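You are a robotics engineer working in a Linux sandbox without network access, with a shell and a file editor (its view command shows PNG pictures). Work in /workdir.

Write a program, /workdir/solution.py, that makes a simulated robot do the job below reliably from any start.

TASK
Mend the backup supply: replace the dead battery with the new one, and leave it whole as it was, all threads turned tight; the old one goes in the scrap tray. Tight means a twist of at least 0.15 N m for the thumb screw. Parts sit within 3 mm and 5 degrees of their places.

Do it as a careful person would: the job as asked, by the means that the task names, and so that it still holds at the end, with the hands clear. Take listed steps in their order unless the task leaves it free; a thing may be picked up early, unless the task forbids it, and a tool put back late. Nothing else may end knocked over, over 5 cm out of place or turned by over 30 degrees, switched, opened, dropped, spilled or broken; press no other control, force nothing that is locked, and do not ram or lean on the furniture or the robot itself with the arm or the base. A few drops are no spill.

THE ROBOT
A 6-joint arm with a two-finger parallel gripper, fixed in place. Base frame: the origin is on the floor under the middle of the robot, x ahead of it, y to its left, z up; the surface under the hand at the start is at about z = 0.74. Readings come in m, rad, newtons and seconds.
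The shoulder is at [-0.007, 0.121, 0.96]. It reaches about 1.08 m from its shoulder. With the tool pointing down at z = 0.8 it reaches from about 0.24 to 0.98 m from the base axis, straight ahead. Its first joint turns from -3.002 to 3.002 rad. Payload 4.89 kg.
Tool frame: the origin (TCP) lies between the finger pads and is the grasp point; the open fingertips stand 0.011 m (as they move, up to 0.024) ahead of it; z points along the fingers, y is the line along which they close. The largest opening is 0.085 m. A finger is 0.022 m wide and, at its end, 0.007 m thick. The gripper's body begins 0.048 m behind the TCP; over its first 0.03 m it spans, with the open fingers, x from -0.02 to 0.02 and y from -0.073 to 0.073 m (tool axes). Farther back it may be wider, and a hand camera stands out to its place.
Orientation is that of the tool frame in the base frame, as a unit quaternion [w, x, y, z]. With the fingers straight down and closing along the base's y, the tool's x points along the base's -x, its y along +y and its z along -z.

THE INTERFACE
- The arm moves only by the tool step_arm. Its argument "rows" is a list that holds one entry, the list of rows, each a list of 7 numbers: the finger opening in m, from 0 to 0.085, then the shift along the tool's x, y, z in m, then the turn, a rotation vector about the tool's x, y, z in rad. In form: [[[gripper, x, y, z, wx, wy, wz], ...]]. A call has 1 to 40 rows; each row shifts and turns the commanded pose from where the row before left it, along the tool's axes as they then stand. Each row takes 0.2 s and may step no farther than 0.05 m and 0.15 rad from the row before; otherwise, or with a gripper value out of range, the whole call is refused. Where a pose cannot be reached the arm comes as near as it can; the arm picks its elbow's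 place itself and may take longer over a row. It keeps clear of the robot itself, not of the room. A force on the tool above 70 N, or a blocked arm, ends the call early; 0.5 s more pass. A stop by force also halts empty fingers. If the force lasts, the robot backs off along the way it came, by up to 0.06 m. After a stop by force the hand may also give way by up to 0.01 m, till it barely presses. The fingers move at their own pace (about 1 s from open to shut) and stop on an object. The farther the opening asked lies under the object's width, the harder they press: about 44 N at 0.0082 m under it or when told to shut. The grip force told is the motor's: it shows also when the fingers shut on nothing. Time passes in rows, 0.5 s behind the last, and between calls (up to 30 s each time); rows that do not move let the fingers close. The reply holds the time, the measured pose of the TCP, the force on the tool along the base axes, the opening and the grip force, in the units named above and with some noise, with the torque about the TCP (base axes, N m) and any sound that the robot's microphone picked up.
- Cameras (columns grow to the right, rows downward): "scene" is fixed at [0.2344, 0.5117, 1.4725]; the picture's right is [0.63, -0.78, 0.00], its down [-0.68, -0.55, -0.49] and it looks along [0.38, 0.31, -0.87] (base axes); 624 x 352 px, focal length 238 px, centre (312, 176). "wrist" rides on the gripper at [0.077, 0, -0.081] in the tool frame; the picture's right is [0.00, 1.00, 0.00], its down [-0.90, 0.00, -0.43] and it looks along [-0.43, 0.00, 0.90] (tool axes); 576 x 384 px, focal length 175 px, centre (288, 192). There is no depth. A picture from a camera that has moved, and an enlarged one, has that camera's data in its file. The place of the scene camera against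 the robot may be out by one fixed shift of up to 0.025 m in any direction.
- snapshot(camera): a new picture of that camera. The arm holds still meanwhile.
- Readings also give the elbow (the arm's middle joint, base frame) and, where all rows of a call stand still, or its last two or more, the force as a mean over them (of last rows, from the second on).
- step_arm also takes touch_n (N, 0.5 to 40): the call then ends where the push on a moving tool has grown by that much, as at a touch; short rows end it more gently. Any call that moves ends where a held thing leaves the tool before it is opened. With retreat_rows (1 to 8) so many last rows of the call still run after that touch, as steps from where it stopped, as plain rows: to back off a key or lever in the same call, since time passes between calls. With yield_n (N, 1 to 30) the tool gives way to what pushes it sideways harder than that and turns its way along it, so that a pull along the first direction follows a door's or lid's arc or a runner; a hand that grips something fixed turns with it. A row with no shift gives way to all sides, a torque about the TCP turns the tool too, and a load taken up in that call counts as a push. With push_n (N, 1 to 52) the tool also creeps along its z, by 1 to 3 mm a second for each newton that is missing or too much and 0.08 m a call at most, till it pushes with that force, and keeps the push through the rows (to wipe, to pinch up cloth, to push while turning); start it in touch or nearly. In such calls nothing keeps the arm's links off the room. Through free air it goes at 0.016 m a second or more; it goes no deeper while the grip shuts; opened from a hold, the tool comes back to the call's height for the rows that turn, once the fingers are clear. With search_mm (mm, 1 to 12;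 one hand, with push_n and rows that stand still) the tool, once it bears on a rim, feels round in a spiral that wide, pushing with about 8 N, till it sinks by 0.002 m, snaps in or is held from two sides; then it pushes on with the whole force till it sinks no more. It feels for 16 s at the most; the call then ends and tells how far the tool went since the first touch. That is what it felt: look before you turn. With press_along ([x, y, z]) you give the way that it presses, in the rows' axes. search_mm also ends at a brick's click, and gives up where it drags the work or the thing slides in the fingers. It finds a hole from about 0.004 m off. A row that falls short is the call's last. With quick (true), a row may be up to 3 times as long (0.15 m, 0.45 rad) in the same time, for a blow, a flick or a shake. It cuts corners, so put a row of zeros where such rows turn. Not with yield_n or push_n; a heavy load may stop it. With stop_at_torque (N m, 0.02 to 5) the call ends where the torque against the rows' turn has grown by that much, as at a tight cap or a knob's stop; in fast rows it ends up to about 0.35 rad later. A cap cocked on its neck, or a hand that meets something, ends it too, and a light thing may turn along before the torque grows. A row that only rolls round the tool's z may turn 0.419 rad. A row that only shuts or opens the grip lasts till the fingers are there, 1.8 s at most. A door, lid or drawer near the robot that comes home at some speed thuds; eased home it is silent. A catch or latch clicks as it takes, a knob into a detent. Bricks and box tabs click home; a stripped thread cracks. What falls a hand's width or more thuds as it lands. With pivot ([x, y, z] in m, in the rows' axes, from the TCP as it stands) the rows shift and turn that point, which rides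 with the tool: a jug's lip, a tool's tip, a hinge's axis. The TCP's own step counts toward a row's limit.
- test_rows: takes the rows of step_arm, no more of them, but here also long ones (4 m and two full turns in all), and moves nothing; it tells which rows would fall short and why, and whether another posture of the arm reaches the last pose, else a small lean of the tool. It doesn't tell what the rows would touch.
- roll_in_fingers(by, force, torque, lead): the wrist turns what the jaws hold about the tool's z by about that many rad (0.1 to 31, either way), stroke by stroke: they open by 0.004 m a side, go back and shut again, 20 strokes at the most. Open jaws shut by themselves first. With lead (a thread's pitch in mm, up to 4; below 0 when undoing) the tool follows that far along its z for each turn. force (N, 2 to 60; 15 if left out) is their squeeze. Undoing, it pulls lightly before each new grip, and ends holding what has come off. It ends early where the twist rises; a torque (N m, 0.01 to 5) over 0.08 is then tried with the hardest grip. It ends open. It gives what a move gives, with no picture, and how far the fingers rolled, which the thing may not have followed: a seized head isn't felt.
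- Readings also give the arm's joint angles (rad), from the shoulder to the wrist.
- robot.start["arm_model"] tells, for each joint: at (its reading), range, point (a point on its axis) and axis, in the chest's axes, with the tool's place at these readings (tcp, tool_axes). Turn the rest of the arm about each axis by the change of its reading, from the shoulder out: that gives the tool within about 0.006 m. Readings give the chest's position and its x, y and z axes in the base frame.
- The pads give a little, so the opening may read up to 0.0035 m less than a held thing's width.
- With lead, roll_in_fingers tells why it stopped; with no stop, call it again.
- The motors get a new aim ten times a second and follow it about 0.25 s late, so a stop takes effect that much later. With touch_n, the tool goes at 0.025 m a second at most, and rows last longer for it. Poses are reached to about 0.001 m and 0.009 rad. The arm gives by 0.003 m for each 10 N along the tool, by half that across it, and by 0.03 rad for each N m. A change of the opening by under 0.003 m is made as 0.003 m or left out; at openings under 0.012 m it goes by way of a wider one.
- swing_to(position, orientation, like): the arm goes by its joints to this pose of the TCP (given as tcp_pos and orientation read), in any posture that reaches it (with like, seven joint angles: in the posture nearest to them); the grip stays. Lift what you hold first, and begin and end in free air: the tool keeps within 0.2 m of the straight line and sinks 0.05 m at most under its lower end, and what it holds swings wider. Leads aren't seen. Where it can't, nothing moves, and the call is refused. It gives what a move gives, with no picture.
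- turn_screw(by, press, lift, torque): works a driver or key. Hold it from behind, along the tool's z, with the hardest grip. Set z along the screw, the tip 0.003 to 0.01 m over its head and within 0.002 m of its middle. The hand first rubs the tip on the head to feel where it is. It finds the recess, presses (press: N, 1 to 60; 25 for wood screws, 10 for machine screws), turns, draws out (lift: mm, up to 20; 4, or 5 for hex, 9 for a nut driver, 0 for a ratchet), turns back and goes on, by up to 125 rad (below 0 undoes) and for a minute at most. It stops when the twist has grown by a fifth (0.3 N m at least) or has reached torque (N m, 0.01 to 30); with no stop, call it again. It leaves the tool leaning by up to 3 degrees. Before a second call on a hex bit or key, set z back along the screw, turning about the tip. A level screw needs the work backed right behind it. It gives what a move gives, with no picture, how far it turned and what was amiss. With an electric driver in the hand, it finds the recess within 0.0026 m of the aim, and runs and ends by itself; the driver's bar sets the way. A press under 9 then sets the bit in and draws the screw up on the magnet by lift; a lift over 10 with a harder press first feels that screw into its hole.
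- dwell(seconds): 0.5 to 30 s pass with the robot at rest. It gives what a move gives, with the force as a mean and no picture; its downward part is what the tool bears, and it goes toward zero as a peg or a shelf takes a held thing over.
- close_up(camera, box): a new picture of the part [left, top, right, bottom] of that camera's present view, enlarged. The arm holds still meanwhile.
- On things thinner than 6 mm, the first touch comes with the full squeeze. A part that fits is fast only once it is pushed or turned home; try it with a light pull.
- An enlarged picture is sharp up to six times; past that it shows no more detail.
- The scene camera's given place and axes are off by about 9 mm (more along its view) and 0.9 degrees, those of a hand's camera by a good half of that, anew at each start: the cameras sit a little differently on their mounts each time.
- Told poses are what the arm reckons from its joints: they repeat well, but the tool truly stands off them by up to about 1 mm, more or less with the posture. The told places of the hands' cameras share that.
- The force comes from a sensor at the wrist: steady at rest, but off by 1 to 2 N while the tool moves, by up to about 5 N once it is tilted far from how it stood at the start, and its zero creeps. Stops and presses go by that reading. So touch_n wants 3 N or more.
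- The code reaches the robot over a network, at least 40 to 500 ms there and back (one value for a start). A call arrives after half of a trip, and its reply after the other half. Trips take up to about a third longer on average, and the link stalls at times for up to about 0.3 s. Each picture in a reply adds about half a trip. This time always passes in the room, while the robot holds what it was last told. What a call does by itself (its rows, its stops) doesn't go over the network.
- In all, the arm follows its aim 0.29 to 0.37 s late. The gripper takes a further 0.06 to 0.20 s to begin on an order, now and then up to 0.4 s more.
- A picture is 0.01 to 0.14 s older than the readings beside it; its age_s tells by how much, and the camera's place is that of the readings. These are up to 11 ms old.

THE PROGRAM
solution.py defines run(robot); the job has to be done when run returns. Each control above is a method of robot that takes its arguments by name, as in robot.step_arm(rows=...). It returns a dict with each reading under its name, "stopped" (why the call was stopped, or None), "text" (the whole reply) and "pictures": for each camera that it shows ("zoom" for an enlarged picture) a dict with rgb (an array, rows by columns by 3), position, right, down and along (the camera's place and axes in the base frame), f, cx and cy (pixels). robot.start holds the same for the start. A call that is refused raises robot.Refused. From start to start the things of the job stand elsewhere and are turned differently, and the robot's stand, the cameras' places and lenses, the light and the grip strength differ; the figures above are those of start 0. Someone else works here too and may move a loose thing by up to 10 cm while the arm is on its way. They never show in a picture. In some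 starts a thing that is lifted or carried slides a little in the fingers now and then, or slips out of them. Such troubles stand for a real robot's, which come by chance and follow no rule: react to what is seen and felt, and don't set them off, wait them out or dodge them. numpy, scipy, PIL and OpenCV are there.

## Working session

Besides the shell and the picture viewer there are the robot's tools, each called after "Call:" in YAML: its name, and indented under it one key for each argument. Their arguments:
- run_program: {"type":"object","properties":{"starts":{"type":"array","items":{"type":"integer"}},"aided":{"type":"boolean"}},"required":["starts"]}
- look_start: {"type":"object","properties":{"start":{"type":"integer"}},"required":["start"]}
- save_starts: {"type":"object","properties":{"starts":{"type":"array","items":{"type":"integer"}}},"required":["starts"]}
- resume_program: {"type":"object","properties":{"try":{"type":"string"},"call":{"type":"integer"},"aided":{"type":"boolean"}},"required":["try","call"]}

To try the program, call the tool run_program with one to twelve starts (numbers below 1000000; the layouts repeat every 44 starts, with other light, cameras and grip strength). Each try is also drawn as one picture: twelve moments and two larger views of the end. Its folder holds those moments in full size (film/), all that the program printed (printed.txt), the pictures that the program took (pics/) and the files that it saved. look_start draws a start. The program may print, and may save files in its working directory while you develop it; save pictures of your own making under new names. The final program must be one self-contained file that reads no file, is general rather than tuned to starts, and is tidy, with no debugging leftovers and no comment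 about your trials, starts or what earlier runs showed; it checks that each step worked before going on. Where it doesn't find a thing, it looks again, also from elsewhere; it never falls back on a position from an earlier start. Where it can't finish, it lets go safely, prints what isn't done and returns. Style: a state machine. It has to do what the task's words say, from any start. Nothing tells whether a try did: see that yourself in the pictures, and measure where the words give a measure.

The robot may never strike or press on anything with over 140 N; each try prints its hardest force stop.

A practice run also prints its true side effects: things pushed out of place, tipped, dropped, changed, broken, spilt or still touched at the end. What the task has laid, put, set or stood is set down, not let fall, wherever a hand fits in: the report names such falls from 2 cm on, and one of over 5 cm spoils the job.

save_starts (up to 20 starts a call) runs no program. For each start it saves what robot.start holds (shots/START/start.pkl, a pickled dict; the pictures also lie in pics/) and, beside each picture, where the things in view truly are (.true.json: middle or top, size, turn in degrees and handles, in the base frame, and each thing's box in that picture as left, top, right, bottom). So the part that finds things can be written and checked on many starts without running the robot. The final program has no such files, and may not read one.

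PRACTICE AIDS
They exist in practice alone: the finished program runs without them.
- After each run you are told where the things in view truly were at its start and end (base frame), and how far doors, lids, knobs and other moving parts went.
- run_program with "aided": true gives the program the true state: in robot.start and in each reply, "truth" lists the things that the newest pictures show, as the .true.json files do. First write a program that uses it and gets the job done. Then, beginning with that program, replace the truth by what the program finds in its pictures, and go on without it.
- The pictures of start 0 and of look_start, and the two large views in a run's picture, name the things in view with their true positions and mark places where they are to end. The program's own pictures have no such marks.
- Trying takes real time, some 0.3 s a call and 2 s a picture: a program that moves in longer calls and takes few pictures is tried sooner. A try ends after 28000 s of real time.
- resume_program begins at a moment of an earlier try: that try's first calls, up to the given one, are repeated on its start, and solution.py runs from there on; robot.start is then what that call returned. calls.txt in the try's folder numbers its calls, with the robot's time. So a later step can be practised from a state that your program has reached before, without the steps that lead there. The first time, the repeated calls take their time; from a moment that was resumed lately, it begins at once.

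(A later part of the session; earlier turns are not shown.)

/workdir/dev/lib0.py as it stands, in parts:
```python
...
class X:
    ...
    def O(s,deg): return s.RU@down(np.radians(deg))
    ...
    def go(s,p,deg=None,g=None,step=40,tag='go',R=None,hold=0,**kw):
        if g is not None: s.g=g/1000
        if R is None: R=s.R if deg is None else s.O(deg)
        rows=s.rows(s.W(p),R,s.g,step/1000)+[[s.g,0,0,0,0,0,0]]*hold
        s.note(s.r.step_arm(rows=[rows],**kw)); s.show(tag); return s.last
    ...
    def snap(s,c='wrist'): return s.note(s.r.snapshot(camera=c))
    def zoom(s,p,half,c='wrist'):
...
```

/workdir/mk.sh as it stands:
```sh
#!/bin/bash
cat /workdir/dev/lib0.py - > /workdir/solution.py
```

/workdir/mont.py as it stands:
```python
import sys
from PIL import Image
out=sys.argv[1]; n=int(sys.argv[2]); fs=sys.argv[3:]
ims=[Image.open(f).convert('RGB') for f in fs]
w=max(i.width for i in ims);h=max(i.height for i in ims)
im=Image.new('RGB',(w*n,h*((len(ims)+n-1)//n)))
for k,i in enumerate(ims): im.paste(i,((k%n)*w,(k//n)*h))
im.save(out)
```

Call:
resume_program:
  try: "009_start0"
  call: 161
  aided: true

```text
start 0: the program ran to its end; ended at 655 s after 23 calls; force stops 0; side effects: none; picture: runs/010_start0/film.png
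truly, at the start (base frame, m): new battery middle [0.597, 0.45, 0.781], turned -159.0 degrees; supply cover middle [0.424, 0.601, 0.816], turned -45.0 degrees; thumb screw middle [0.375, 0.651, 0.835], turned -45.0 degrees; ups scrap top [0.308, 0.831, 0.756], turned -45.0 degrees; backup supply unit middle [0.424, 0.601, 0.791], turned -45.0 degrees; grey job board middle [0.431, 0.608, 0.746], turned -45.0 degrees
truly, at the end (base frame, m): supply cover middle [0.424, 0.602, 0.817], turned -45.0 degrees; thumb screw middle [0.375, 0.651, 0.835], turned 60.0 degrees; dead battery middle [0.308, 0.831, 0.785], turned -45.0 degrees; ups scrap top [0.308, 0.831, 0.756], turned -45.0 degrees; backup supply unit middle [0.424, 0.601, 0.791], turned -45.0 degrees; grey job board middle [0.431, 0.608, 0.746], turned -45.0 degrees; scrap tray middle [0.308, 0.831, 0.767], turned -45.0 degrees; backup supply leaflet middle [0.639, 0.794, 0.873], turned -45.0 degrees
 [0.024, 0.024, 0.026] yaw 161.0 tilt 0 [ 75. 100.] {}
#grip t=477.0 p=[ -0.1   0.5 110.3] yaw=-0.1 z=[ 0.003 -0.003] F=[0.1 0.3 0.3] M=[-0.03 -0.01  0.02] gap=36.3 gf=0.0 j6=-1.52 ['mean force: [0.2, 0.08, 0.5]']
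#go t=478.2 p=[ -0.5  -0.8 135.1] yaw=0.3 z=[-0.006  0.008] F=[-0.2 -0.4 -0.1] M=[ 0.06 -0.06  0.  ] gap=36.3 gf=0.1 j6=-1.531 []
#go t=481.6 p=[-69.3   0.4 134.8] yaw=-90.0 z=[ 0.008 -0.001] F=[-0.2  0.5 -0.4] M=[-0.04 -0.06  0.  ] gap=36.3 gf=0.1 j6=0.15 []
   T supply cover [-0.9  0.5 65. ] [0.18, 0.096, 0.065] yaw 0.0 tilt 0 [32. 97.] {}
   T thumb screw [-70.2   0.5  87. ] [0.024, 0.024, 0.026] yaw 161.0 tilt 0 [ 75. 100.] {}
#go t=484.0 p=[-69.8   0.5 112.9] yaw=-90.0 z=[-0.002  0.001] F=[-0.3  0.4  0.2] M=[-0.05 -0.06  0.01] gap=36.3 gf=0.1 j6=0.147 []
#roll_in_fingers t=550.8 p=[-70.2  -0.6 113.4] yaw=130.7 z=[0.008 0.006] F=[ 0.1  0.6 -0.3] M=[-0.09 -0.02  0.  ] gap=35.6 gf=0.1 j6=2.583 ['mean force: [0.5, 0.3, -0.36]', 'fingers rolled: 18.151', 'strokes: 7']
   T supply cover [-0.9  0.5 65. ] [0.18, 0.096, 0.065] yaw 0.0 tilt 0 [32. 97.] {}
   T thumb screw [-70.2   0.5  85. ] [0.024, 0.024, 0.026] yaw 202.0 tilt 0 [73. 98.] {}
#roll_in_fingers t=616.8 p=[-70.2   0.6 112.1] yaw=129.9 z=[0.01 0.01] F=[-0.3  0.6 -0.2] M=[-0.06 -0.06  0.  ] gap=35.6 gf=0.0 j6=2.599 ['mean force: [-0.19, 0.16, -0.06]', 'fingers rolled: 15.708', 'strokes: 6']
   T supply cover [-0.9  0.5 65. ] [0.18, 0.096, 0.065] yaw 0.0 tilt 0 [32. 97.] {}
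   T thumb screw [-70.2   0.5  84. ] [0.024, 0.024, 0.026] yaw 22.0 tilt 0 [71. 96.] {}
#roll_in_fingers t=654.5 p=[-70.4  -0.1 112.5] yaw=-86.2 z=[0.013 0.006] F=[-0.   0.8 -0.2] M=[-0.1  -0.01  0.02] gap=35.6 gf=0.1 j6=0.086 ['mean force: [0.38, 0.47, -0.01]', 'fingers rolled: 4.398', 'strokes: 4', 'stopped: the twist at the wrist rose to the torque asked for']
   T supply cover [-0.9  0.5 65. ] [0.18, 0.096, 0.065] yaw 0.0 tilt 0 [32. 97.] {}
   T thumb screw [-70.2   0.5  83. ] [0.024, 0.024, 0.026] yaw 105.0 tilt 0 [70. 96.] {}
t: 654.5
tcp_pos: [0.3745, 0.6507, 0.8645]
orientation: [0.005, -0.413, 0.911, -0.005]
force: [0.6, 0.6, -0.2]
mean force: [0.38, 0.47, -0.01]
moment: [-0.08, 0.06, 0.02]
finger_gap: 0.0356
gripper_force: 0.1
joint angles: [0.939, 0.674, 0.0, 1.393, 2.07, 1.583, 0.086]
elbow: [0.211, 0.2181, 1.2921]
chest position: [-0.0, -0.0002, 0.96]
chest axes: [[1.0, 0.0, 0.0], [0.0, 1.0, 0.0], [0.0, 0.0, 1.0]]
fingers rolled: 4.398
strokes: 4
stopped: the twist at the wrist rose to the torque asked for
```

```bash
cd /workdir; head -13 runs/010_start0/printed.txt | cut -c1-230
```

```text
#dwell t=451.5 p=[ 52.6   0.  137.1] yaw=-90.0 z=[ 0.005 -0.004] F=[ 0.3  0.  -0.1] M=[ 0.02  0.02 -0.01] gap=31.7 gf=0.1 j6=-0.026 ['mean force: [-0.02, -0.13, -0.09]']
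#grip t=453.1 p=[ 52.6   0.  137.1] yaw=-90.0 z=[ 0.005 -0.004] F=[ 0.1 -0.1  0. ] M=[ 0.01 -0.01  0.01] gap=31.7 gf=0.1 j6=-0.026 ['mean force: [-0.01, -0.13, -0.06]']
#go t=456.6 p=[-215.7  -78.3  150.4] yaw=0.1 z=[-0.001  0.002] F=[ 0.7  0.1 -0.1] M=[-0.    0.08  0.  ] gap=31.7 gf=0.1 j6=-1.194 []
#go t=460.5 p=[-215.8  -78.5   78.2] yaw=-0.0 z=[-0.001  0.002] F=[ 0.3 -0.3 -0.5] M=[0.06 0.01 0.02] gap=31.7 gf=0.0 j6=-1.192 []
#grip t=462.3 p=[-215.8  -78.6   78.2] yaw=-0.0 z=[-0.001  0.002] F=[ 0.6 -0.2 -0.3] M=[-0.01  0.08  0.03] gap=15.8 gf=43.9 j6=-1.194 ['mean force: [-0.27, -0.35, -0.11]']
#go t=464.3 p=[-216.2  -78.6  170. ] yaw=-0.0 z=[-0.001  0.002] F=[ 0.5  0.1 -1.5] M=[-0.    0.04 -0.01] gap=15.8 gf=43.7 j6=-1.192 []
#go t=467.7 p=[  0.1   0.1 169. ] yaw=-0.0 z=[-0.001  0.002] F=[-0.4 -0.2 -1.9] M=[ 0.04 -0.07  0.  ] gap=15.8 gf=43.5 j6=-1.52 []
#go t=470.5 p=[ -0.2   0.5 125.8] yaw=-0.1 z=[-0.001 -0.007] F=[ 0.4 -0.3 -1.6] M=[0.04 0.04 0.02] gap=15.8 gf=43.5 j6=-1.52 []
   T supply cover [-0.9  0.5 80. ] [0.18, 0.096, 0.065] yaw 0.0 tilt 0 [ 47. 113.] {}
   T thumb screw [-70.2   0.5  98. ] [0.024, 0.024, 0.026] yaw 161.0 tilt 0 [ 86. 111.] {}
#go t=474.4 p=[ -0.2   0.5 110.4] yaw=-0.0 z=[-0.004  0.   ] F=[0.1 0.2 1.1] M=[-0.04  0.19  0.02] gap=15.8 gf=43.8 j6=-1.522 ['stopped in row 11: the force on the tool changed by as much as was asked; the commanded pose now lies 
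   T supply cover [-0.9  0.5 65. ] [0.18, 0.096, 0.065] yaw 0.0 tilt 0 [32. 97.] {}
   T thumb screw [-70.2   0.5  87. ] [0.024, 0.024, 0.026] yaw 161.0 tilt 0 [ 75. 100.] {}
```

View /workdir/runs/010_start0/film.png

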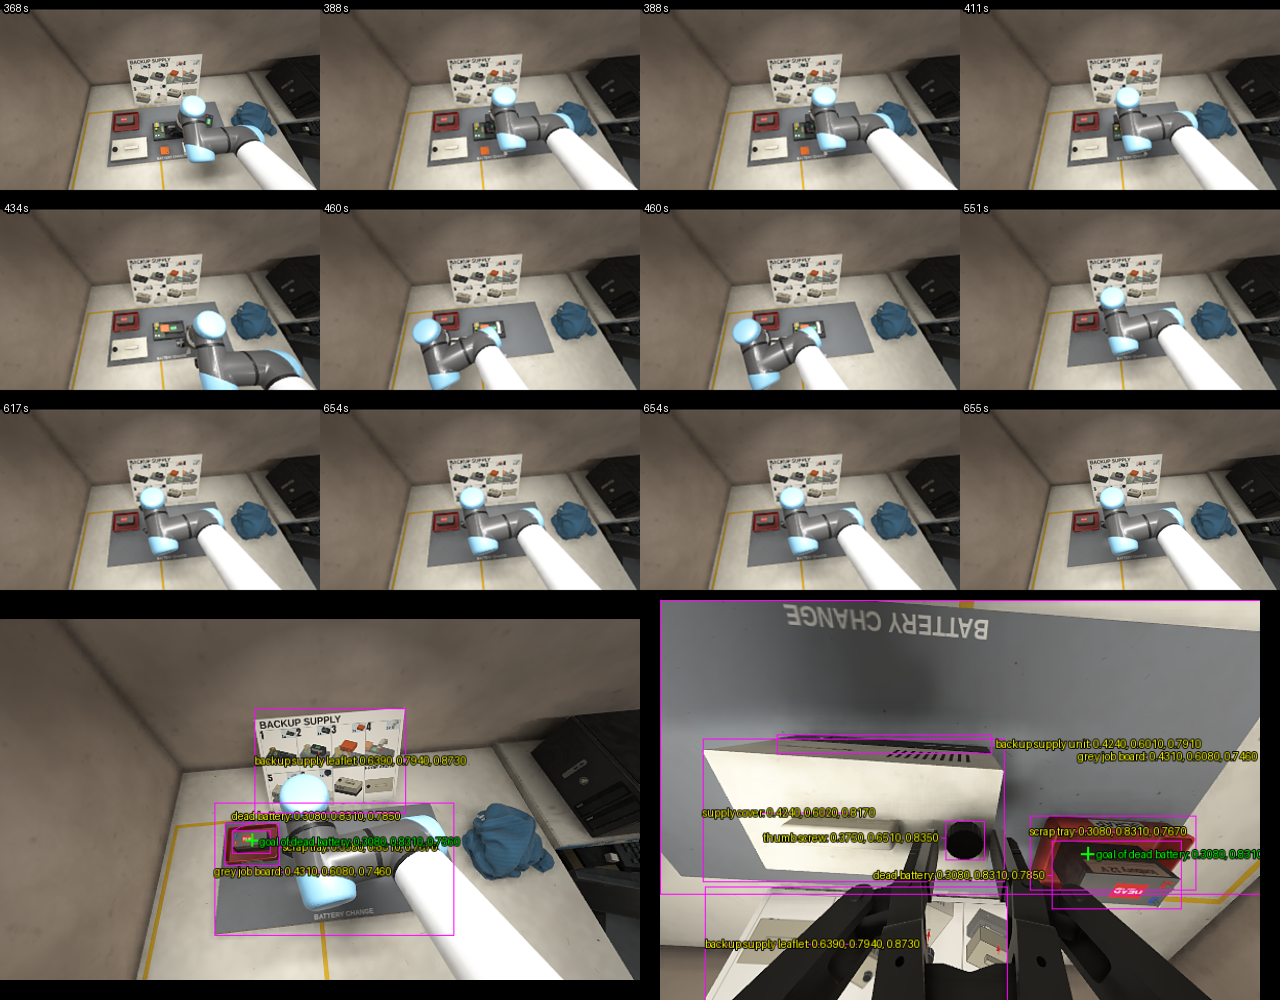

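```bash
cd /workdir; cat >> dev/lib0.py <<'E'
class Log:
    "wraps the robot and keeps every reply"
    def __init__(s,robot):
        s.robot=robot; s.start=robot.start; s.Refused=robot.Refused; s.f=open('log.pkl','wb'); s.put('start',{},robot.start)
    def put(s,n,k,r):
        import cv2
        r=dict(r); r['pictures']={c:dict(p,rgb=cv2.imencode('.png',np.asarray(p['rgb'],np.uint8))[1]) for c,p in r.get('pictures',{}).items()}
        pickle.dump((n,k,r),s.f); s.f.flush()
    def __getattr__(s,n):
        def call(**k):
            r=getattr(s.robot,n)(**k); s.put(n,k,r); return r
        return call
E
./mk.sh <<'E'
def run(robot):
    t0=time.time()
    x=X(Log(robot))
    x.go([0,30,240],-90); x.snap(); x.zoom([0,0,70],80)
    for yaw,tilt,p in ((-90,0,[0,30,170]),(0,0,[-30,0,190]),(-180,0,[30,0,190]),(-90,25,[0,0,150]),(-90,-15,[0,60,170]),(-45,20,[0,0,170])):
        x.go(p,R=x.O(yaw)@Rot.from_rotvec([0,-np.radians(tilt),0]).as_matrix()); x.zoom([0,0,70],80 if yaw==-90 else 115)
    x.go([250,80,200],-90); x.snap(); x.zoom([270,70,40],130)
    if abs(x.o[0]-.495)<.002 and abs(x.o[1]-.672)<.002:
        x.go([0,-110,120],-90)
        for g in (85,56,38,24,16,0):
            x.go([0,-110,32],-90,g=g,hold=5)
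            x.go([0,-110,0],-90,step=1,touch_n=3); x.snap()
        x.go([0,-110,100],0)
        for d in ([.5,0,0,0,0,0],)*4+([-.5,0,0,0,0,0],)*4+([0,.5,0,0,0,0],)*4+([0,0,0,4,0,0],)*3+([0,0,0,-4,0,0],)*3+([0,0,1,0,0,0],)*4+([0,0,5,0,0,0],)*4:
            x.call('step_arm',rows=[[[0]+[v/1000 for v in d]]]); print('    after',d)
    print('real',time.time()-t0)
E
```

```text
(no output)
```

Call:
run_program:
  starts: [0,1,3,7,9,10]
  aided: true

```text
start 0: the program ran to its end; ended at 29 s after 18 calls; force stops 0; side effects: none; picture: runs/011_start0/film.png
truly, at the start (base frame, m): new battery middle [0.597, 0.45, 0.781], turned -159.0 degrees; supply cover middle [0.424, 0.601, 0.816], turned -45.0 degrees; thumb screw middle [0.375, 0.651, 0.835], turned -45.0 degrees; ups scrap top [0.308, 0.831, 0.756], turned -45.0 degrees; backup supply unit middle [0.424, 0.601, 0.791], turned -45.0 degrees; grey job board middle [0.431, 0.608, 0.746], turned -45.0 degrees
truly, at the end (base frame, m): new battery middle [0.597, 0.45, 0.781], turned -159.0 degrees; supply cover middle [0.424, 0.601, 0.816], turned -45.0 degrees; thumb screw middle [0.375, 0.651, 0.835], turned -45.0 degrees; ups scrap top [0.308, 0.831, 0.756], turned -45.0 degrees; blue staff t-shirt middle [0.772, 0.255, 0.784], its own corners (two of the hem, then the upper outer ends) [[0.712, 0.184, 0.743], [0.767, 0.276, 0.742], [0.806, 0.107, 0.752], [0.682, 0.249, 0.741]], the middle of its top edge [0.873, 0.311, 0.745], 12% lying open; backup supply unit middle [0.424, 0.601, 0.791], turned -45.0 degrees; grey job board middle [0.431, 0.608, 0.746], turned -45.0 degrees; backup supply leaflet middle [0.639, 0.794, 0.873], turned -45.0 degrees
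#go t=2.4 p=[ -0.1  30.2 239.1] yaw=-90.0 z=[ 0.002 -0.005] F=[ 0.5  0.2 -0.3] M=[-0.03  0.1   0.  ] gap=85.1 gf=0.2 j6=0.047 []
#go t=4.9 p=[  0.2  30.1 170.3] yaw=-90.0 z=[0.001 0.008] F=[-0.   0.6 -0.2] M=[-0.06 -0.01  0.  ] gap=85.1 gf=0.0 j6=0.047 []
#go t=8.9 p=[-30.7   0.1 190.6] yaw=0.1 z=[ 0.001 -0.002] F=[ 0.4  1.1 -0.8] M=[-0.16  0.06  0.  ] gap=85.1 gf=0.1 j6=-1.478 []
#go t=12.8 p=[ -1.7   0.4 190.6] yaw=88.5 z=[-0.002 -0.004] F=[-0.4  0.4 -0.3] M=[-0.05 -0.05  0.  ] gap=85.1 gf=0.1 j6=-3.065 ['out of reach, approached as far as the arm can: row 12 (row 12: joint 6 at its end (1 is at the shoulder); sho']
#go t=18.9 p=[ -0.1  -0.  149.8] yaw=-90.4 z=[0.006 0.423] F=[-0.1  1.1  0.6] M=[-0.16 -0.03  0.  ] gap=85.1 gf=0.0 j6=0.059 []
#go t=21.5 p=[  0.1  59.2 169.6] yaw=-90.0 z=[ 0.003 -0.258] F=[ 0.4 -0.5 -0.3] M=[ 0.06  0.04 -0.01] gap=85.1 gf=0.0 j6=0.038 []
#go t=24.6 p=[  0.    0.4 170.5] yaw=-44.8 z=[-0.245  0.24 ] F=[-0.1  1.5  0.2] M=[-0.17 -0.03  0.06] gap=85.1 gf=0.0 j6=-0.799 []
#go t=27.6 p=[251.3  78.8 200.2] yaw=-90.1 z=[ 0.002 -0.001] F=[-0.1 -0.3 -0.2] M=[ 0.04 -0.04  0.  ] gap=85.1 gf=0.0 j6=-0.284 []
real 35.95073485374451

start 1: the program ran to its end; ended at 85 s after 64 calls; force stops 0; side effects: none; picture: runs/011_start1/film.png
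truly, at the start (base frame, m): new battery middle [0.697, 0.556, 0.781], turned -137.0 degrees; supply cover middle [0.495, 0.672, 0.816], turned -45.0 degrees; thumb screw middle [0.445, 0.721, 0.835], turned -45.0 degrees; ups scrap top [0.378, 0.902, 0.756], turned -45.0 degrees
truly, at the end (base frame, m): new battery middle [0.697, 0.556, 0.781], turned -137.0 degrees; supply cover middle [0.495, 0.672, 0.817], turned -45.0 degrees; thumb screw middle [0.445, 0.721, 0.835], turned -45.0 degrees; ups scrap top [0.378, 0.902, 0.756], turned -45.0 degrees; backup supply unit middle [0.495, 0.672, 0.791], turned -45.0 degrees; grey job board middle [0.502, 0.679, 0.746], turned -45.0 degrees; scrap tray middle [0.378, 0.902, 0.767], turned -45.0 degrees; backup supply leaflet middle [0.695, 0.882, 0.873], turned -46.0 degrees
t=72.0 p=[   0.2 -111.7   99.7] yaw=-0.3 z=[0.002 0.001] F=[ 0.3  0.1 -0.2] M=[-0.    0.04 -0.02] gap=0.0 gf=28.5 j6=-1.515 []
    after [0, 0.5, 0, 0, 0, 0]
#step_arm t=72.9 p=[   0.2 -111.7   99.7] yaw=-0.3 z=[0.002 0.001] F=[ 0.1  0.1 -0.5] M=[-0.01 -0.01 -0.01] gap=0.0 gf=28.6 j6=-1.515 []
    after [0, 0, 0, 4, 0, 0]
#step_arm t=73.9 p=[   0.2 -111.7   99.7] yaw=-0.3 z=[0.001 0.009] F=[ 0.2  0.5 -0.1] M=[-0.06  0.03 -0.01] gap=0.0 gf=28.8 j6=-1.515 []
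    after [0, 0, 0, 4, 0, 0]
#step_arm t=74.8 p=[   0.2 -111.7   99.7] yaw=-0.3 z=[0.001 0.009] F=[-0.2  0.2 -0.1] M=[-0.03 -0.04 -0.02] gap=0.0 gf=28.5 j6=-1.515 []
    after [0, 0, 0, 4, 0, 0]
#step_arm t=75.7 p=[   0.2 -111.7   99.7] yaw=-0.3 z=[0.001 0.009] F=[-0.   0.3 -0.2] M=[-0.04 -0.   -0.01] gap=0.0 gf=28.7 j6=-1.515 []
    after [0, 0, 0, -4, 0, 0]
#step_arm t=76.5 p=[   0.3 -111.7   99.7] yaw=-0.3 z=[0.001 0.009] F=[-0.5  0.5 -0.2] M=[-0.06 -0.08 -0.01] gap=0.0 gf=28.2 j6=-1.515 []
    after [0, 0, 0, -4, 0, 0]
#step_arm t=77.4 p=[   0.2 -111.7   99.7] yaw=-0.3 z=[0. 0.] F=[-0.3  0.6 -0.1] M=[-0.08 -0.05  0.  ] gap=0.0 gf=27.9 j6=-1.515 []
    after [0, 0, 0, -4, 0, 0]
#step_arm t=78.3 p=[   0.6 -111.4   98.7] yaw=-0.3 z=[0.002 0.001] F=[-0.6  0.7  0.3] M=[-0.09 -0.08  0.  ] gap=0.0 gf=28.1 j6=-1.515 []
    after [0, 0, 1, 0, 0, 0]
#step_arm t=79.2 p=[   0.4 -111.5   97.6] yaw=-0.3 z=[0.002 0.001] F=[ 0.4 -0.1  0. ] M=[0.03 0.04 0.  ] gap=0.0 gf=28.2 j6=-1.515 []
    after [0, 0, 1, 0, 0, 0]
#step_arm t=80.1 p=[   0.4 -111.6   96.6] yaw=-0.3 z=[0.002 0.001] F=[-0.3  0.1  0.2] M=[-0.01 -0.06  0.  ] gap=0.0 gf=28.8 j6=-1.515 []
    after [0, 0, 1, 0, 0, 0]
#step_arm t=81.0 p=[   0.2 -111.4   95.6] yaw=-0.3 z=[0.002 0.001] F=[-0.3  0.1  0. ] M=[-0.02 -0.06  0.01] gap=0.0 gf=28.4 j6=-1.517 []
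    after [0, 0, 1, 0, 0, 0]
#step_arm t=81.8 p=[   0.5 -111.7   90.4] yaw=-0.3 z=[0.002 0.001] F=[-0.2  0.4  0. ] M=[-0.05 -0.04  0.01] gap=0.0 gf=28.8 j6=-1.517 []
    after [0, 0, 5, 0, 0, 0]
#step_arm t=82.7 p=[   0.3 -111.6   85.4] yaw=-0.3 z=[0.002 0.001] F=[-0.1  0.3  0.1] M=[-0.04 -0.01  0.  ] gap=0.0 gf=28.2 j6=-1.517 []
    after [0, 0, 5, 0, 0, 0]
#step_arm t=83.6 p=[   0.4 -111.5   80.3] yaw=-0.3 z=[0.002 0.001] F=[-0.8 -0.1  0.4] M=[ 0.   -0.11  0.01] gap=0.0 gf=28.2 j6=-1.517 []
    after [0, 0, 5, 0, 0, 0]
#step_arm t=84.5 p=[   0.2 -111.4   76.1] yaw=-0.3 z=[0.002 0.001] F=[-0.3 -0.4  0.2] M=[ 0.06 -0.05  0.01] gap=0.0 gf=28.4 j6=-1.517 []
    after [0, 0, 5, 0, 0, 0]
real 108.27621054649353

start 3: the program ran to its end; ended at 26 s after 18 calls; force stops 0; side effects: none; picture: runs/011_start3/film.png
truly, at the start (base frame, m): new battery middle [0.848, 0.344, 0.781], turned -126.0 degrees; supply cover middle [0.566, 0.53, 0.816], turned -45.0 degrees; thumb screw middle [0.516, 0.58, 0.835], turned -45.0 degrees; ups scrap top [0.449, 0.76, 0.756], turned -45.0 degrees
truly, at the end (base frame, m): new battery middle [0.848, 0.344, 0.781], turned -126.0 degrees; supply cover middle [0.566, 0.53, 0.816], turned -45.0 degrees; thumb screw middle [0.516, 0.58, 0.835], turned -45.0 degrees; ups scrap top [0.449, 0.76, 0.756], turned -45.0 degrees; blue staff t-shirt middle [0.914, 0.185, 0.784], its own corners (two of the hem, then the upper outer ends) [[0.853, 0.113, 0.743], [0.908, 0.205, 0.742], [0.948, 0.037, 0.752], [0.823, 0.178, 0.741]], the middle of its top edge [1.014, 0.24, 0.745], 12% lying open; backup supply unit middle [0.566, 0.53, 0.791], turned -45.0 degrees; grey job board middle [0.573, 0.537, 0.746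], turned -45.0 degrees; backup supply leaflet middle [0.765, 0.744, 0.873], turned -46.0 degrees
#go t=3.9 p=[  0.1  29.6 239.6] yaw=-89.8 z=[-0.003 -0.001] F=[-0.1 -0.4 -0.3] M=[ 0.06 -0.06  0.02] gap=85.0 gf=0.0 j6=-0.159 []
#go t=5.7 p=[  0.2  30.1 170.6] yaw=-90.3 z=[ 0.005 -0.004] F=[-0.2 -0.1 -0.1] M=[ 0.01 -0.06  0.  ] gap=85.0 gf=0.0 j6=-0.148 []
#go t=9.2 p=[-30.4  -0.3 189.7] yaw=0.2 z=[0.001 0.009] F=[ 0.1 -0.1 -0.6] M=[ 0.02  0.01 -0.02] gap=85.0 gf=0.1 j6=-1.695 []
#go t=12.6 p=[ -6.2   0.2 189.8] yaw=76.7 z=[0.001 0.002] F=[-0.4  0.1  0.2] M=[-0.04 -0.08  0.01] gap=85.0 gf=0.1 j6=-3.063 ['out of reach, approached as far as the arm can: row 11 (row 11: joint 6 at its end (1 is at the shoulder); sho']
#go t=17.9 p=[ -0.5  -0.4 149.6] yaw=-90.2 z=[-0.002  0.422] F=[-0.1 -0.8 -1.7] M=[ 0.16 -0.03  0.01] gap=85.0 gf=0.0 j6=-0.166 []
#go t=20.0 p=[  0.4  60.7 170.9] yaw=-90.2 z=[ 0.001 -0.256] F=[-0.3  0.7  0.7] M=[-0.06 -0.06  0.  ] gap=85.0 gf=0.1 j6=-0.131 []
#go t=22.8 p=[  0.6  -0.2 170.1] yaw=-44.7 z=[-0.239  0.238] F=[ 0.4 -0.6 -0.8] M=[0.1  0.06 0.01] gap=85.0 gf=0.1 j6=-1.025 []
#go t=25.3 p=[249.6  79.3 198.5] yaw=-90.1 z=[-0.006 -0.004] F=[ 0.  -0.1 -0.3] M=[ 0.01 -0.03  0.02] gap=85.0 gf=0.0 j6=-0.438 []
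real 32.21307992935181

start 7: the program ran to its end; ended at 27 s after 18 calls; force stops 0; side effects: none; picture: runs/011_start7/film.png
truly, at the start (base frame, m): new battery middle [0.796, 0.379, 0.781], turned -91.0 degrees; supply cover middle [0.601, 0.566, 0.816], turned -45.0 degrees; thumb screw middle [0.552, 0.615, 0.835], turned -45.0 degrees; ups scrap top [0.484, 0.795, 0.756], turned -45.0 degrees
truly, at the end (base frame, m): new battery middle [0.796, 0.379, 0.781], turned -91.0 degrees; supply cover middle [0.601, 0.566, 0.816], turned -45.0 degrees; thumb screw middle [0.552, 0.615, 0.835], turned -45.0 degrees; ups scrap top [0.484, 0.795, 0.756], turned -45.0 degrees; blue staff t-shirt middle [0.949, 0.22, 0.784], its own corners (two of the hem, then the upper outer ends) [[0.888, 0.148, 0.743], [0.943, 0.241, 0.742], [0.983, 0.072, 0.752], [0.858, 0.214, 0.741]], the middle of its top edge [1.049, 0.275, 0.745], 12% lying open; backup supply unit middle [0.601, 0.566, 0.791], turned -45.0 degrees; grey job board middle [0.608, 0.573, 0.746], turned -45.0 degrees; backup supply leaflet middle [0.777, 0.804, 0.873], turned -44.0 degrees
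#go t=3.7 p=[  0.1  29.8 241. ] yaw=-90.0 z=[-0.     0.004] F=[-0.8 -0.5  0.5] M=[ 0.06 -0.12 -0.01] gap=85.2 gf=0.2 j6=-0.145 []
#go t=5.5 p=[  0.6  28.8 169.4] yaw=-90.0 z=[ 0.002 -0.005] F=[-0.2  0.4 -0.1] M=[-0.04 -0.01  0.  ] gap=85.2 gf=0.1 j6=-0.145 []
#go t=9.9 p=[-30.8  -0.3 189.5] yaw=-0.1 z=[-0.001  0.002] F=[-0.1  0.1  0.4] M=[-0.01 -0.03 -0.02] gap=85.2 gf=0.1 j6=-1.679 []
#go t=15.6 p=[ 30.1   0.8 189.4] yaw=180.0 z=[-0.001  0.002] F=[-0.1 -0.2  0.2] M=[ 0.03 -0.01 -0.01] gap=85.2 gf=0.1 j6=1.384 []
#go t=19.1 p=[ -0.4  -0.2 150.8] yaw=-90.0 z=[-0.     0.419] F=[-0.4 -0.4  0.2] M=[ 0.08 -0.08 -0.01] gap=85.2 gf=0.0 j6=-0.157 []
#go t=21.5 p=[ -0.4  57.5 168.1] yaw=-90.0 z=[-0.003 -0.225] F=[-0.2 -0.1  0.2] M=[-0.02 -0.01 -0.01] gap=85.2 gf=0.1 j6=-0.127 ['out of reach, approached as far as the arm can: row 5 (row 5: joint 3 at its end (1 is at the shoulder); short']
#go t=24.0 p=[  0.5  -0.6 170.9] yaw=-44.5 z=[-0.239  0.241] F=[-0.4 -0.1  0.3] M=[ 0.05 -0.08 -0.02] gap=85.2 gf=0.1 j6=-1.007 []
#go t=26.7 p=[250.9  79.2 198.5] yaw=-90.3 z=[-0.002  0.001] F=[-0.6 -0.1 -0.4] M=[ 0.   -0.07  0.01] gap=85.2 gf=0.0 j6=-0.408 []
real 33.409565687179565

start 9: the program ran to its end; ended at 23 s after 18 calls; force stops 0; side effects: none; picture: runs/011_start9/film.png
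truly, at the start (base frame, m): new battery middle [0.727, 0.451, 0.781], turned 116.0 degrees; supply cover middle [0.459, 0.566, 0.816], turned -45.0 degrees; thumb screw middle [0.41, 0.615, 0.835], turned -45.0 degrees; ups scrap top [0.343, 0.796, 0.756], turned -45.0 degrees; blue staff t-shirt middle [0.808, 0.22, 0.784], its own corners (two of the hem, then the upper outer ends) [[0.747, 0.149, 0.743], [0.802, 0.241, 0.742], [0.842, 0.072, 0.752], [0.717, 0.214, 0.741]], the middle of its top edge [0.908, 0.276, 0.745], 12% lying open
truly, at the end (base frame, m): new battery middle [0.727, 0.451, 0.781], turned 116.0 degrees; supply cover middle [0.459, 0.566, 0.816], turned -45.0 degrees; thumb screw middle [0.41, 0.615, 0.835], turned -45.0 degrees; ups scrap top [0.343, 0.796, 0.756], turned -45.0 degrees; blue staff t-shirt middle [0.808, 0.22, 0.784], its own corners (two of the hem, then the upper outer ends) [[0.747, 0.149, 0.743], [0.802, 0.241, 0.742], [0.842, 0.072, 0.752], [0.717, 0.214, 0.741]], the middle of its top edge [0.908, 0.276, 0.745], 12% lying open; backup supply leaflet middle [0.689, 0.739, 0.873], turned -44.0 degrees; backup supply unit middle [0.459, 0.566, 0.791], turned -45.0 degrees; grey job board middle [0.466, 0.573, 0.746], turned -45.0 degrees
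#go t=3.4 p=[  0.1  30.1 238.7] yaw=-90.2 z=[ 0.004 -0.006] F=[-0.4 -0.9 -0.2] M=[ 0.13 -0.05  0.  ] gap=85.3 gf=0.1 j6=-0.019 []
#go t=4.7 p=[  0.1  30.4 170.7] yaw=-90.2 z=[-0.005  0.004] F=[-0.6 -0.  -0.5] M=[ 0.   -0.07  0.01] gap=85.3 gf=0.1 j6=-0.021 []
#go t=8.0 p=[-29.8   0.4 190.3] yaw=0.2 z=[ 0.004 -0.   ] F=[-0.1  0.6 -0.6] M=[-0.06 -0.01 -0.02] gap=85.3 gf=0.2 j6=-1.553 []
#go t=11.2 p=[ -3.4  -0.1 190.1] yaw=84.2 z=[-0.     0.004] F=[-0.2  0.4 -0.4] M=[-0.06 -0.04  0.  ] gap=85.3 gf=0.2 j6=-3.058 ['out of reach, approached as far as the arm can: row 12 (row 12: joint 6 at its end (1 is at the shoulder); sho']
#go t=16.4 p=[ -0.6   0.1 149.8] yaw=-89.8 z=[0.003 0.421] F=[-1.2 -0.9 -1.5] M=[ 0.19 -0.18 -0.04] gap=85.3 gf=0.0 j6=-0.026 []
#go t=18.2 p=[  0.2  60.3 170. ] yaw=-89.8 z=[ 0.002 -0.256] F=[ 0.2 -0.1  0.5] M=[0.05 0.05 0.  ] gap=85.3 gf=0.0 j6=-0.021 []
#go t=20.7 p=[ -0.6  -0.4 170.7] yaw=-45.1 z=[-0.242  0.242] F=[-0.2 -0.8 -0.9] M=[ 0.13 -0.01 -0.02] gap=85.3 gf=0.1 j6=-0.873 []
#go t=22.9 p=[250.5  80.  198.7] yaw=-90.1 z=[-0.003 -0.001] F=[-0.1 -0.1  0.2] M=[ 0.   -0.03  0.  ] gap=85.3 gf=0.1 j6=-0.346 []
real 30.24476671218872

start 10: the program ran to its end; ended at 27 s after 18 calls; force stops 0; side effects: none; picture: runs/011_start10/film.png
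truly, at the start (base frame, m): new battery middle [0.838, 0.431, 0.781], turned -72.0 degrees; supply cover middle [0.566, 0.53, 0.816], turned -45.0 degrees; thumb screw middle [0.516, 0.58, 0.835], turned -45.0 degrees; ups scrap top [0.449, 0.76, 0.756], turned -45.0 degrees
truly, at the end (base frame, m): new battery middle [0.838, 0.431, 0.781], turned -72.0 degrees; supply cover middle [0.566, 0.53, 0.816], turned -45.0 degrees; thumb screw middle [0.516, 0.58, 0.835], turned -45.0 degrees; ups scrap top [0.449, 0.76, 0.756], turned -45.0 degrees; blue staff t-shirt middle [0.914, 0.185, 0.784], its own corners (two of the hem, then the upper outer ends) [[0.853, 0.113, 0.743], [0.908, 0.205, 0.742], [0.948, 0.037, 0.752], [0.823, 0.178, 0.741]], the middle of its top edge [1.014, 0.24, 0.745], 12% lying open; backup supply unit middle [0.566, 0.53, 0.791], turned -45.0 degrees; grey job board middle [0.573, 0.537, 0.746], turned -45.0 degrees; backup supply leaflet middle [0.767, 0.732, 0.873], turned -45.0 degrees
#go t=2.9 p=[ -0.5  28.8 239.5] yaw=-90.0 z=[0.004 0.   ] F=[-0.1 -0.4  0.4] M=[ 0.07 -0.01  0.01] gap=85.3 gf=0.1 j6=-0.154 []
#go t=5.0 p=[  0.3  30.7 170. ] yaw=-90.0 z=[-0.003 -0.003] F=[-0.4 -0.3  0.7] M=[ 0.05 -0.06  0.02] gap=85.3 gf=0.2 j6=-0.155 []
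#go t=8.6 p=[-30.6  -0.2 190.3] yaw=-0.0 z=[ 0.001 -0.002] F=[ 0.1  0.  -0.2] M=[-0.    0.03  0.  ] gap=85.3 gf=0.0 j6=-1.689 []
#go t=14.4 p=[ 30.4   0.  190.6] yaw=-179.9 z=[0.002 0.005] F=[-1.1 -0.1  0.2] M=[ 0.   -0.16  0.  ] gap=85.3 gf=0.1 j6=1.368 []
#go t=18.0 p=[  0.    0.1 150.3] yaw=-90.1 z=[-0.003  0.426] F=[0.7 0.8 0. ] M=[-0.11  0.09  0.05] gap=85.3 gf=0.0 j6=-0.169 []
#go t=20.4 p=[ -0.2  59.9 169.7] yaw=-90.2 z=[ 0.002 -0.258] F=[ 0.  -1.4  0.4] M=[ 0.2  -0.01  0.  ] gap=85.3 gf=0.2 j6=-0.129 []
#go t=23.2 p=[  0.3  -0.1 170.7] yaw=-44.9 z=[-0.244  0.24 ] F=[ 0.6  0.8 -0.1] M=[-0.12  0.11  0.04] gap=85.3 gf=0.0 j6=-1.021 []
#go t=25.9 p=[249.7  80.7 198.4] yaw=-89.8 z=[-0.003 -0.003] F=[-0.8 -0.8 -0.1] M=[ 0.1  -0.11  0.  ] gap=85.3 gf=0.1 j6=-0.442 []
real 33.09011697769165
```

```bash
cd /workdir; ls runs; tail -n +9 runs/012_start1/printed.txt | sed 's/M=.*gap/gap/; s/gf=.*//' | paste -sd' ' | sed 's/#/\n/g'
```

```text
002_start0
003_start0
004_start0
005_start0
006_start0
007_start0
008_start0
009_start0
010_start0
011_start0
011_start1
011_start10
011_start3
011_start7
011_start9
tail: cannot open 'runs/012_start1/printed.txt' for reading: No such file or directory
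```

```bash
cd /workdir; tail -n +9 runs/011_start1/printed.txt | head -38| sed 's/M=.*gap/gap/; s/gf=.*//; s/t=[0-9.]* //' | paste -sd' ' | sed 's/#/\n/g'; grep -h "out of reach" runs/011_start1/printed.txt | cut -c1-60; python3 - <<'E'
import pickle
f=open('runs/011_start7/log.pkl','rb')
while 1:
    try: n,k,r=pickle.load(f)
    except EOFError: break
    if 'out of' in r['text']: print(r['stopped'],'|||',[l for l in r['text'].split('\n') if 'out of' in l], r.keys())
E
python3 mont.py pics/m.png 3 $(for s in 1 3 7 9 10; do ls runs/011_start$s/pics/*.png | sed -n '3p;8p;12p'; done)
```

```text
go p=[   0.3 -109.7  120.3] yaw=-89.8 z=[-0.002  0.001] F=[ 0.4  0.9 -0.1] gap=85.1  
go p=[   0.2 -109.5   32.2] yaw=-89.9 z=[0.001 0.002] F=[ 0.3 -0.1  0.7] gap=85.1  
go p=[   0.3 -109.6   10.9] yaw=-89.9 z=[0. 0.] F=[-0.6  0.9  1. ] gap=85.1  
go p=[   0.1 -110.6   31.9] yaw=-90.3 z=[0. 0.] F=[ 0.2  0.6 -0.3] gap=56.3  
go p=[   0.1 -110.6   19.9] yaw=-90.3 z=[0. 0.] F=[-0.   0.4  1. ] gap=56.3  
go p=[  -0.4 -109.4   32.3] yaw=-89.8 z=[0. 0.] F=[-0.4  0.4 -0.2] gap=38.5  
go p=[  -0.5 -109.4   22.9] yaw=-89.8 z=[0. 0.] F=[-0.   0.6  0.4] gap=38.5  
go p=[   0.4 -110.7   31.9] yaw=-89.8 z=[0. 0.] F=[-0.   0.3 -0.6] gap=24.0  
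go p=[   0.4 -110.8   24. ] yaw=-90.4 z=[0. 0.] F=[-0.1 -0.   0.6] gap=24.0  
go p=[  -0.2 -109.5   31.9] yaw=-89.8 z=[0. 0.] F=[-0.1  0.3 -0.2] gap=16.1  
go p=[  -0.1 -109.3   24.4] yaw=-89.8 z=[0. 0.] F=[0.1 1.1 1. ] gap=16.1  
go p=[  -0.5 -110.5   31.5] yaw=-89.8 z=[0. 0.] F=[-0.5  0.6 -0.4] gap=0.0  
go p=[  -0.6 -110.4   24.2] yaw=-89.8 z=[0. 0.] F=[-0.5  0.4  0.4] gap=0.0  
go p=[   0.6 -109.6   99.7] yaw=-0.2 z=[ 0.003 -0.001] F=[ 0.3 -0.1  0. ] gap=0.0  
step_arm p=[   0.6 -109.5   99.8] yaw=-0.3 z=[0.002 0.001] F=[0.8 0.1 0.1] gap=0.0      after [0.5, 0, 0, 0, 0, 0] 
step_arm p=[   1.6 -109.7   99.9] yaw=-0.3 z=[0.002 0.001] F=[-0.2 -0.1  0.3] gap=0.0      after [0.5, 0, 0, 0, 0, 0] 
step_arm p=[   1.6 -109.7   99.9] yaw=-0.3 z=[0.002 0.001] F=[-0.1  0.1  0.4] gap=0.0      after [0.5, 0, 0, 0, 0, 0] 
step_arm p=[   2.7 -109.9   99.9] yaw=-0.3 z=[0.002 0.001] F=[-0.4  0.1 -0.1] gap=0.0      after [0.5, 0, 0, 0, 0, 0] 
step_arm p=[   1.7 -109.7   99.7] yaw=-0.3 z=[0.002 0.001] F=[ 0.1 -0.6  0. ] gap=0.0      after [-0.5, 0, 0, 0, 0, 0] 
step_arm p=[   1.6 -109.7   99.7] yaw=-0.3 z=[0.002 0.001] F=[ 0.1 -0.5  0.1] gap=0.0      after [-0.5, 0, 0, 0, 0, 0] 
step_arm p=[   0.6 -109.8   99.6] yaw=-0.3 z=[0.002 0.001] F=[ 0.9 -0.1  0.1] gap=0.0      after [-0.5, 0, 0, 0, 0, 0] 
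step_arm p=[   0.6 -109.8   99.6] yaw=-0.3 z=[0.002 0.001] F=[ 1.2 -0.1  0. ] gap=0.0      after [-0.5, 0, 0, 0, 0, 0] 
step_arm p=[   0.6 -109.8   99.6] yaw=-0.3 z=[0.002 0.001] F=[ 0.8 -0.4  0.3] gap=0.0      after [0, 0.5, 0, 0, 0, 0] 
step_arm p=[   0.4 -110.6   99.9] yaw=-0.3 z=[0.002 0.001] F=[ 0.3 -0.3  0. ] gap=0.0      after [0, 0.5, 0, 0, 0, 0] 
step_arm p=[   0.4 -110.6   99.9] yaw=-0.3 z=[0.002 0.001] F=[ 0.2 -0.5 -0.1] gap=0.0      after [0, 0.5, 0, 0, 0, 0] 
step_arm p=[   0.2 -111.7   99.7] yaw=-0.3 z=[0.002 0.001] F=[ 0.3  0.1 -0.2] gap=0.0      after [0, 0.5, 0, 0, 0, 0]
#go t=11.2 p=[ -1.1   0.3 190. ] yaw=87.9 z=[-0.002  0.01 ] 
#go t=18.6 p=[ -0.4  52.4 168. ] yaw=-89.9 z=[-0.001 -0.185]
None ||| ['out of reach, approached as far as the arm can: row 5 (row 5: joint 3 at its end (1 is at the shoulder); short by 0.003 m and 0.035 rad)'] dict_keys(['stopped', 'text', 't', 'tcp_pos', 'orientation', 'force', 'moment', 'finger_gap', 'gripper_force', 'joint angles', 'elbow', 'out of reach, approached as far as the arm can', "joints allow a turn about the tool's z of", 'chest position', 'chest axes', 'truth', 'pictures'])
```

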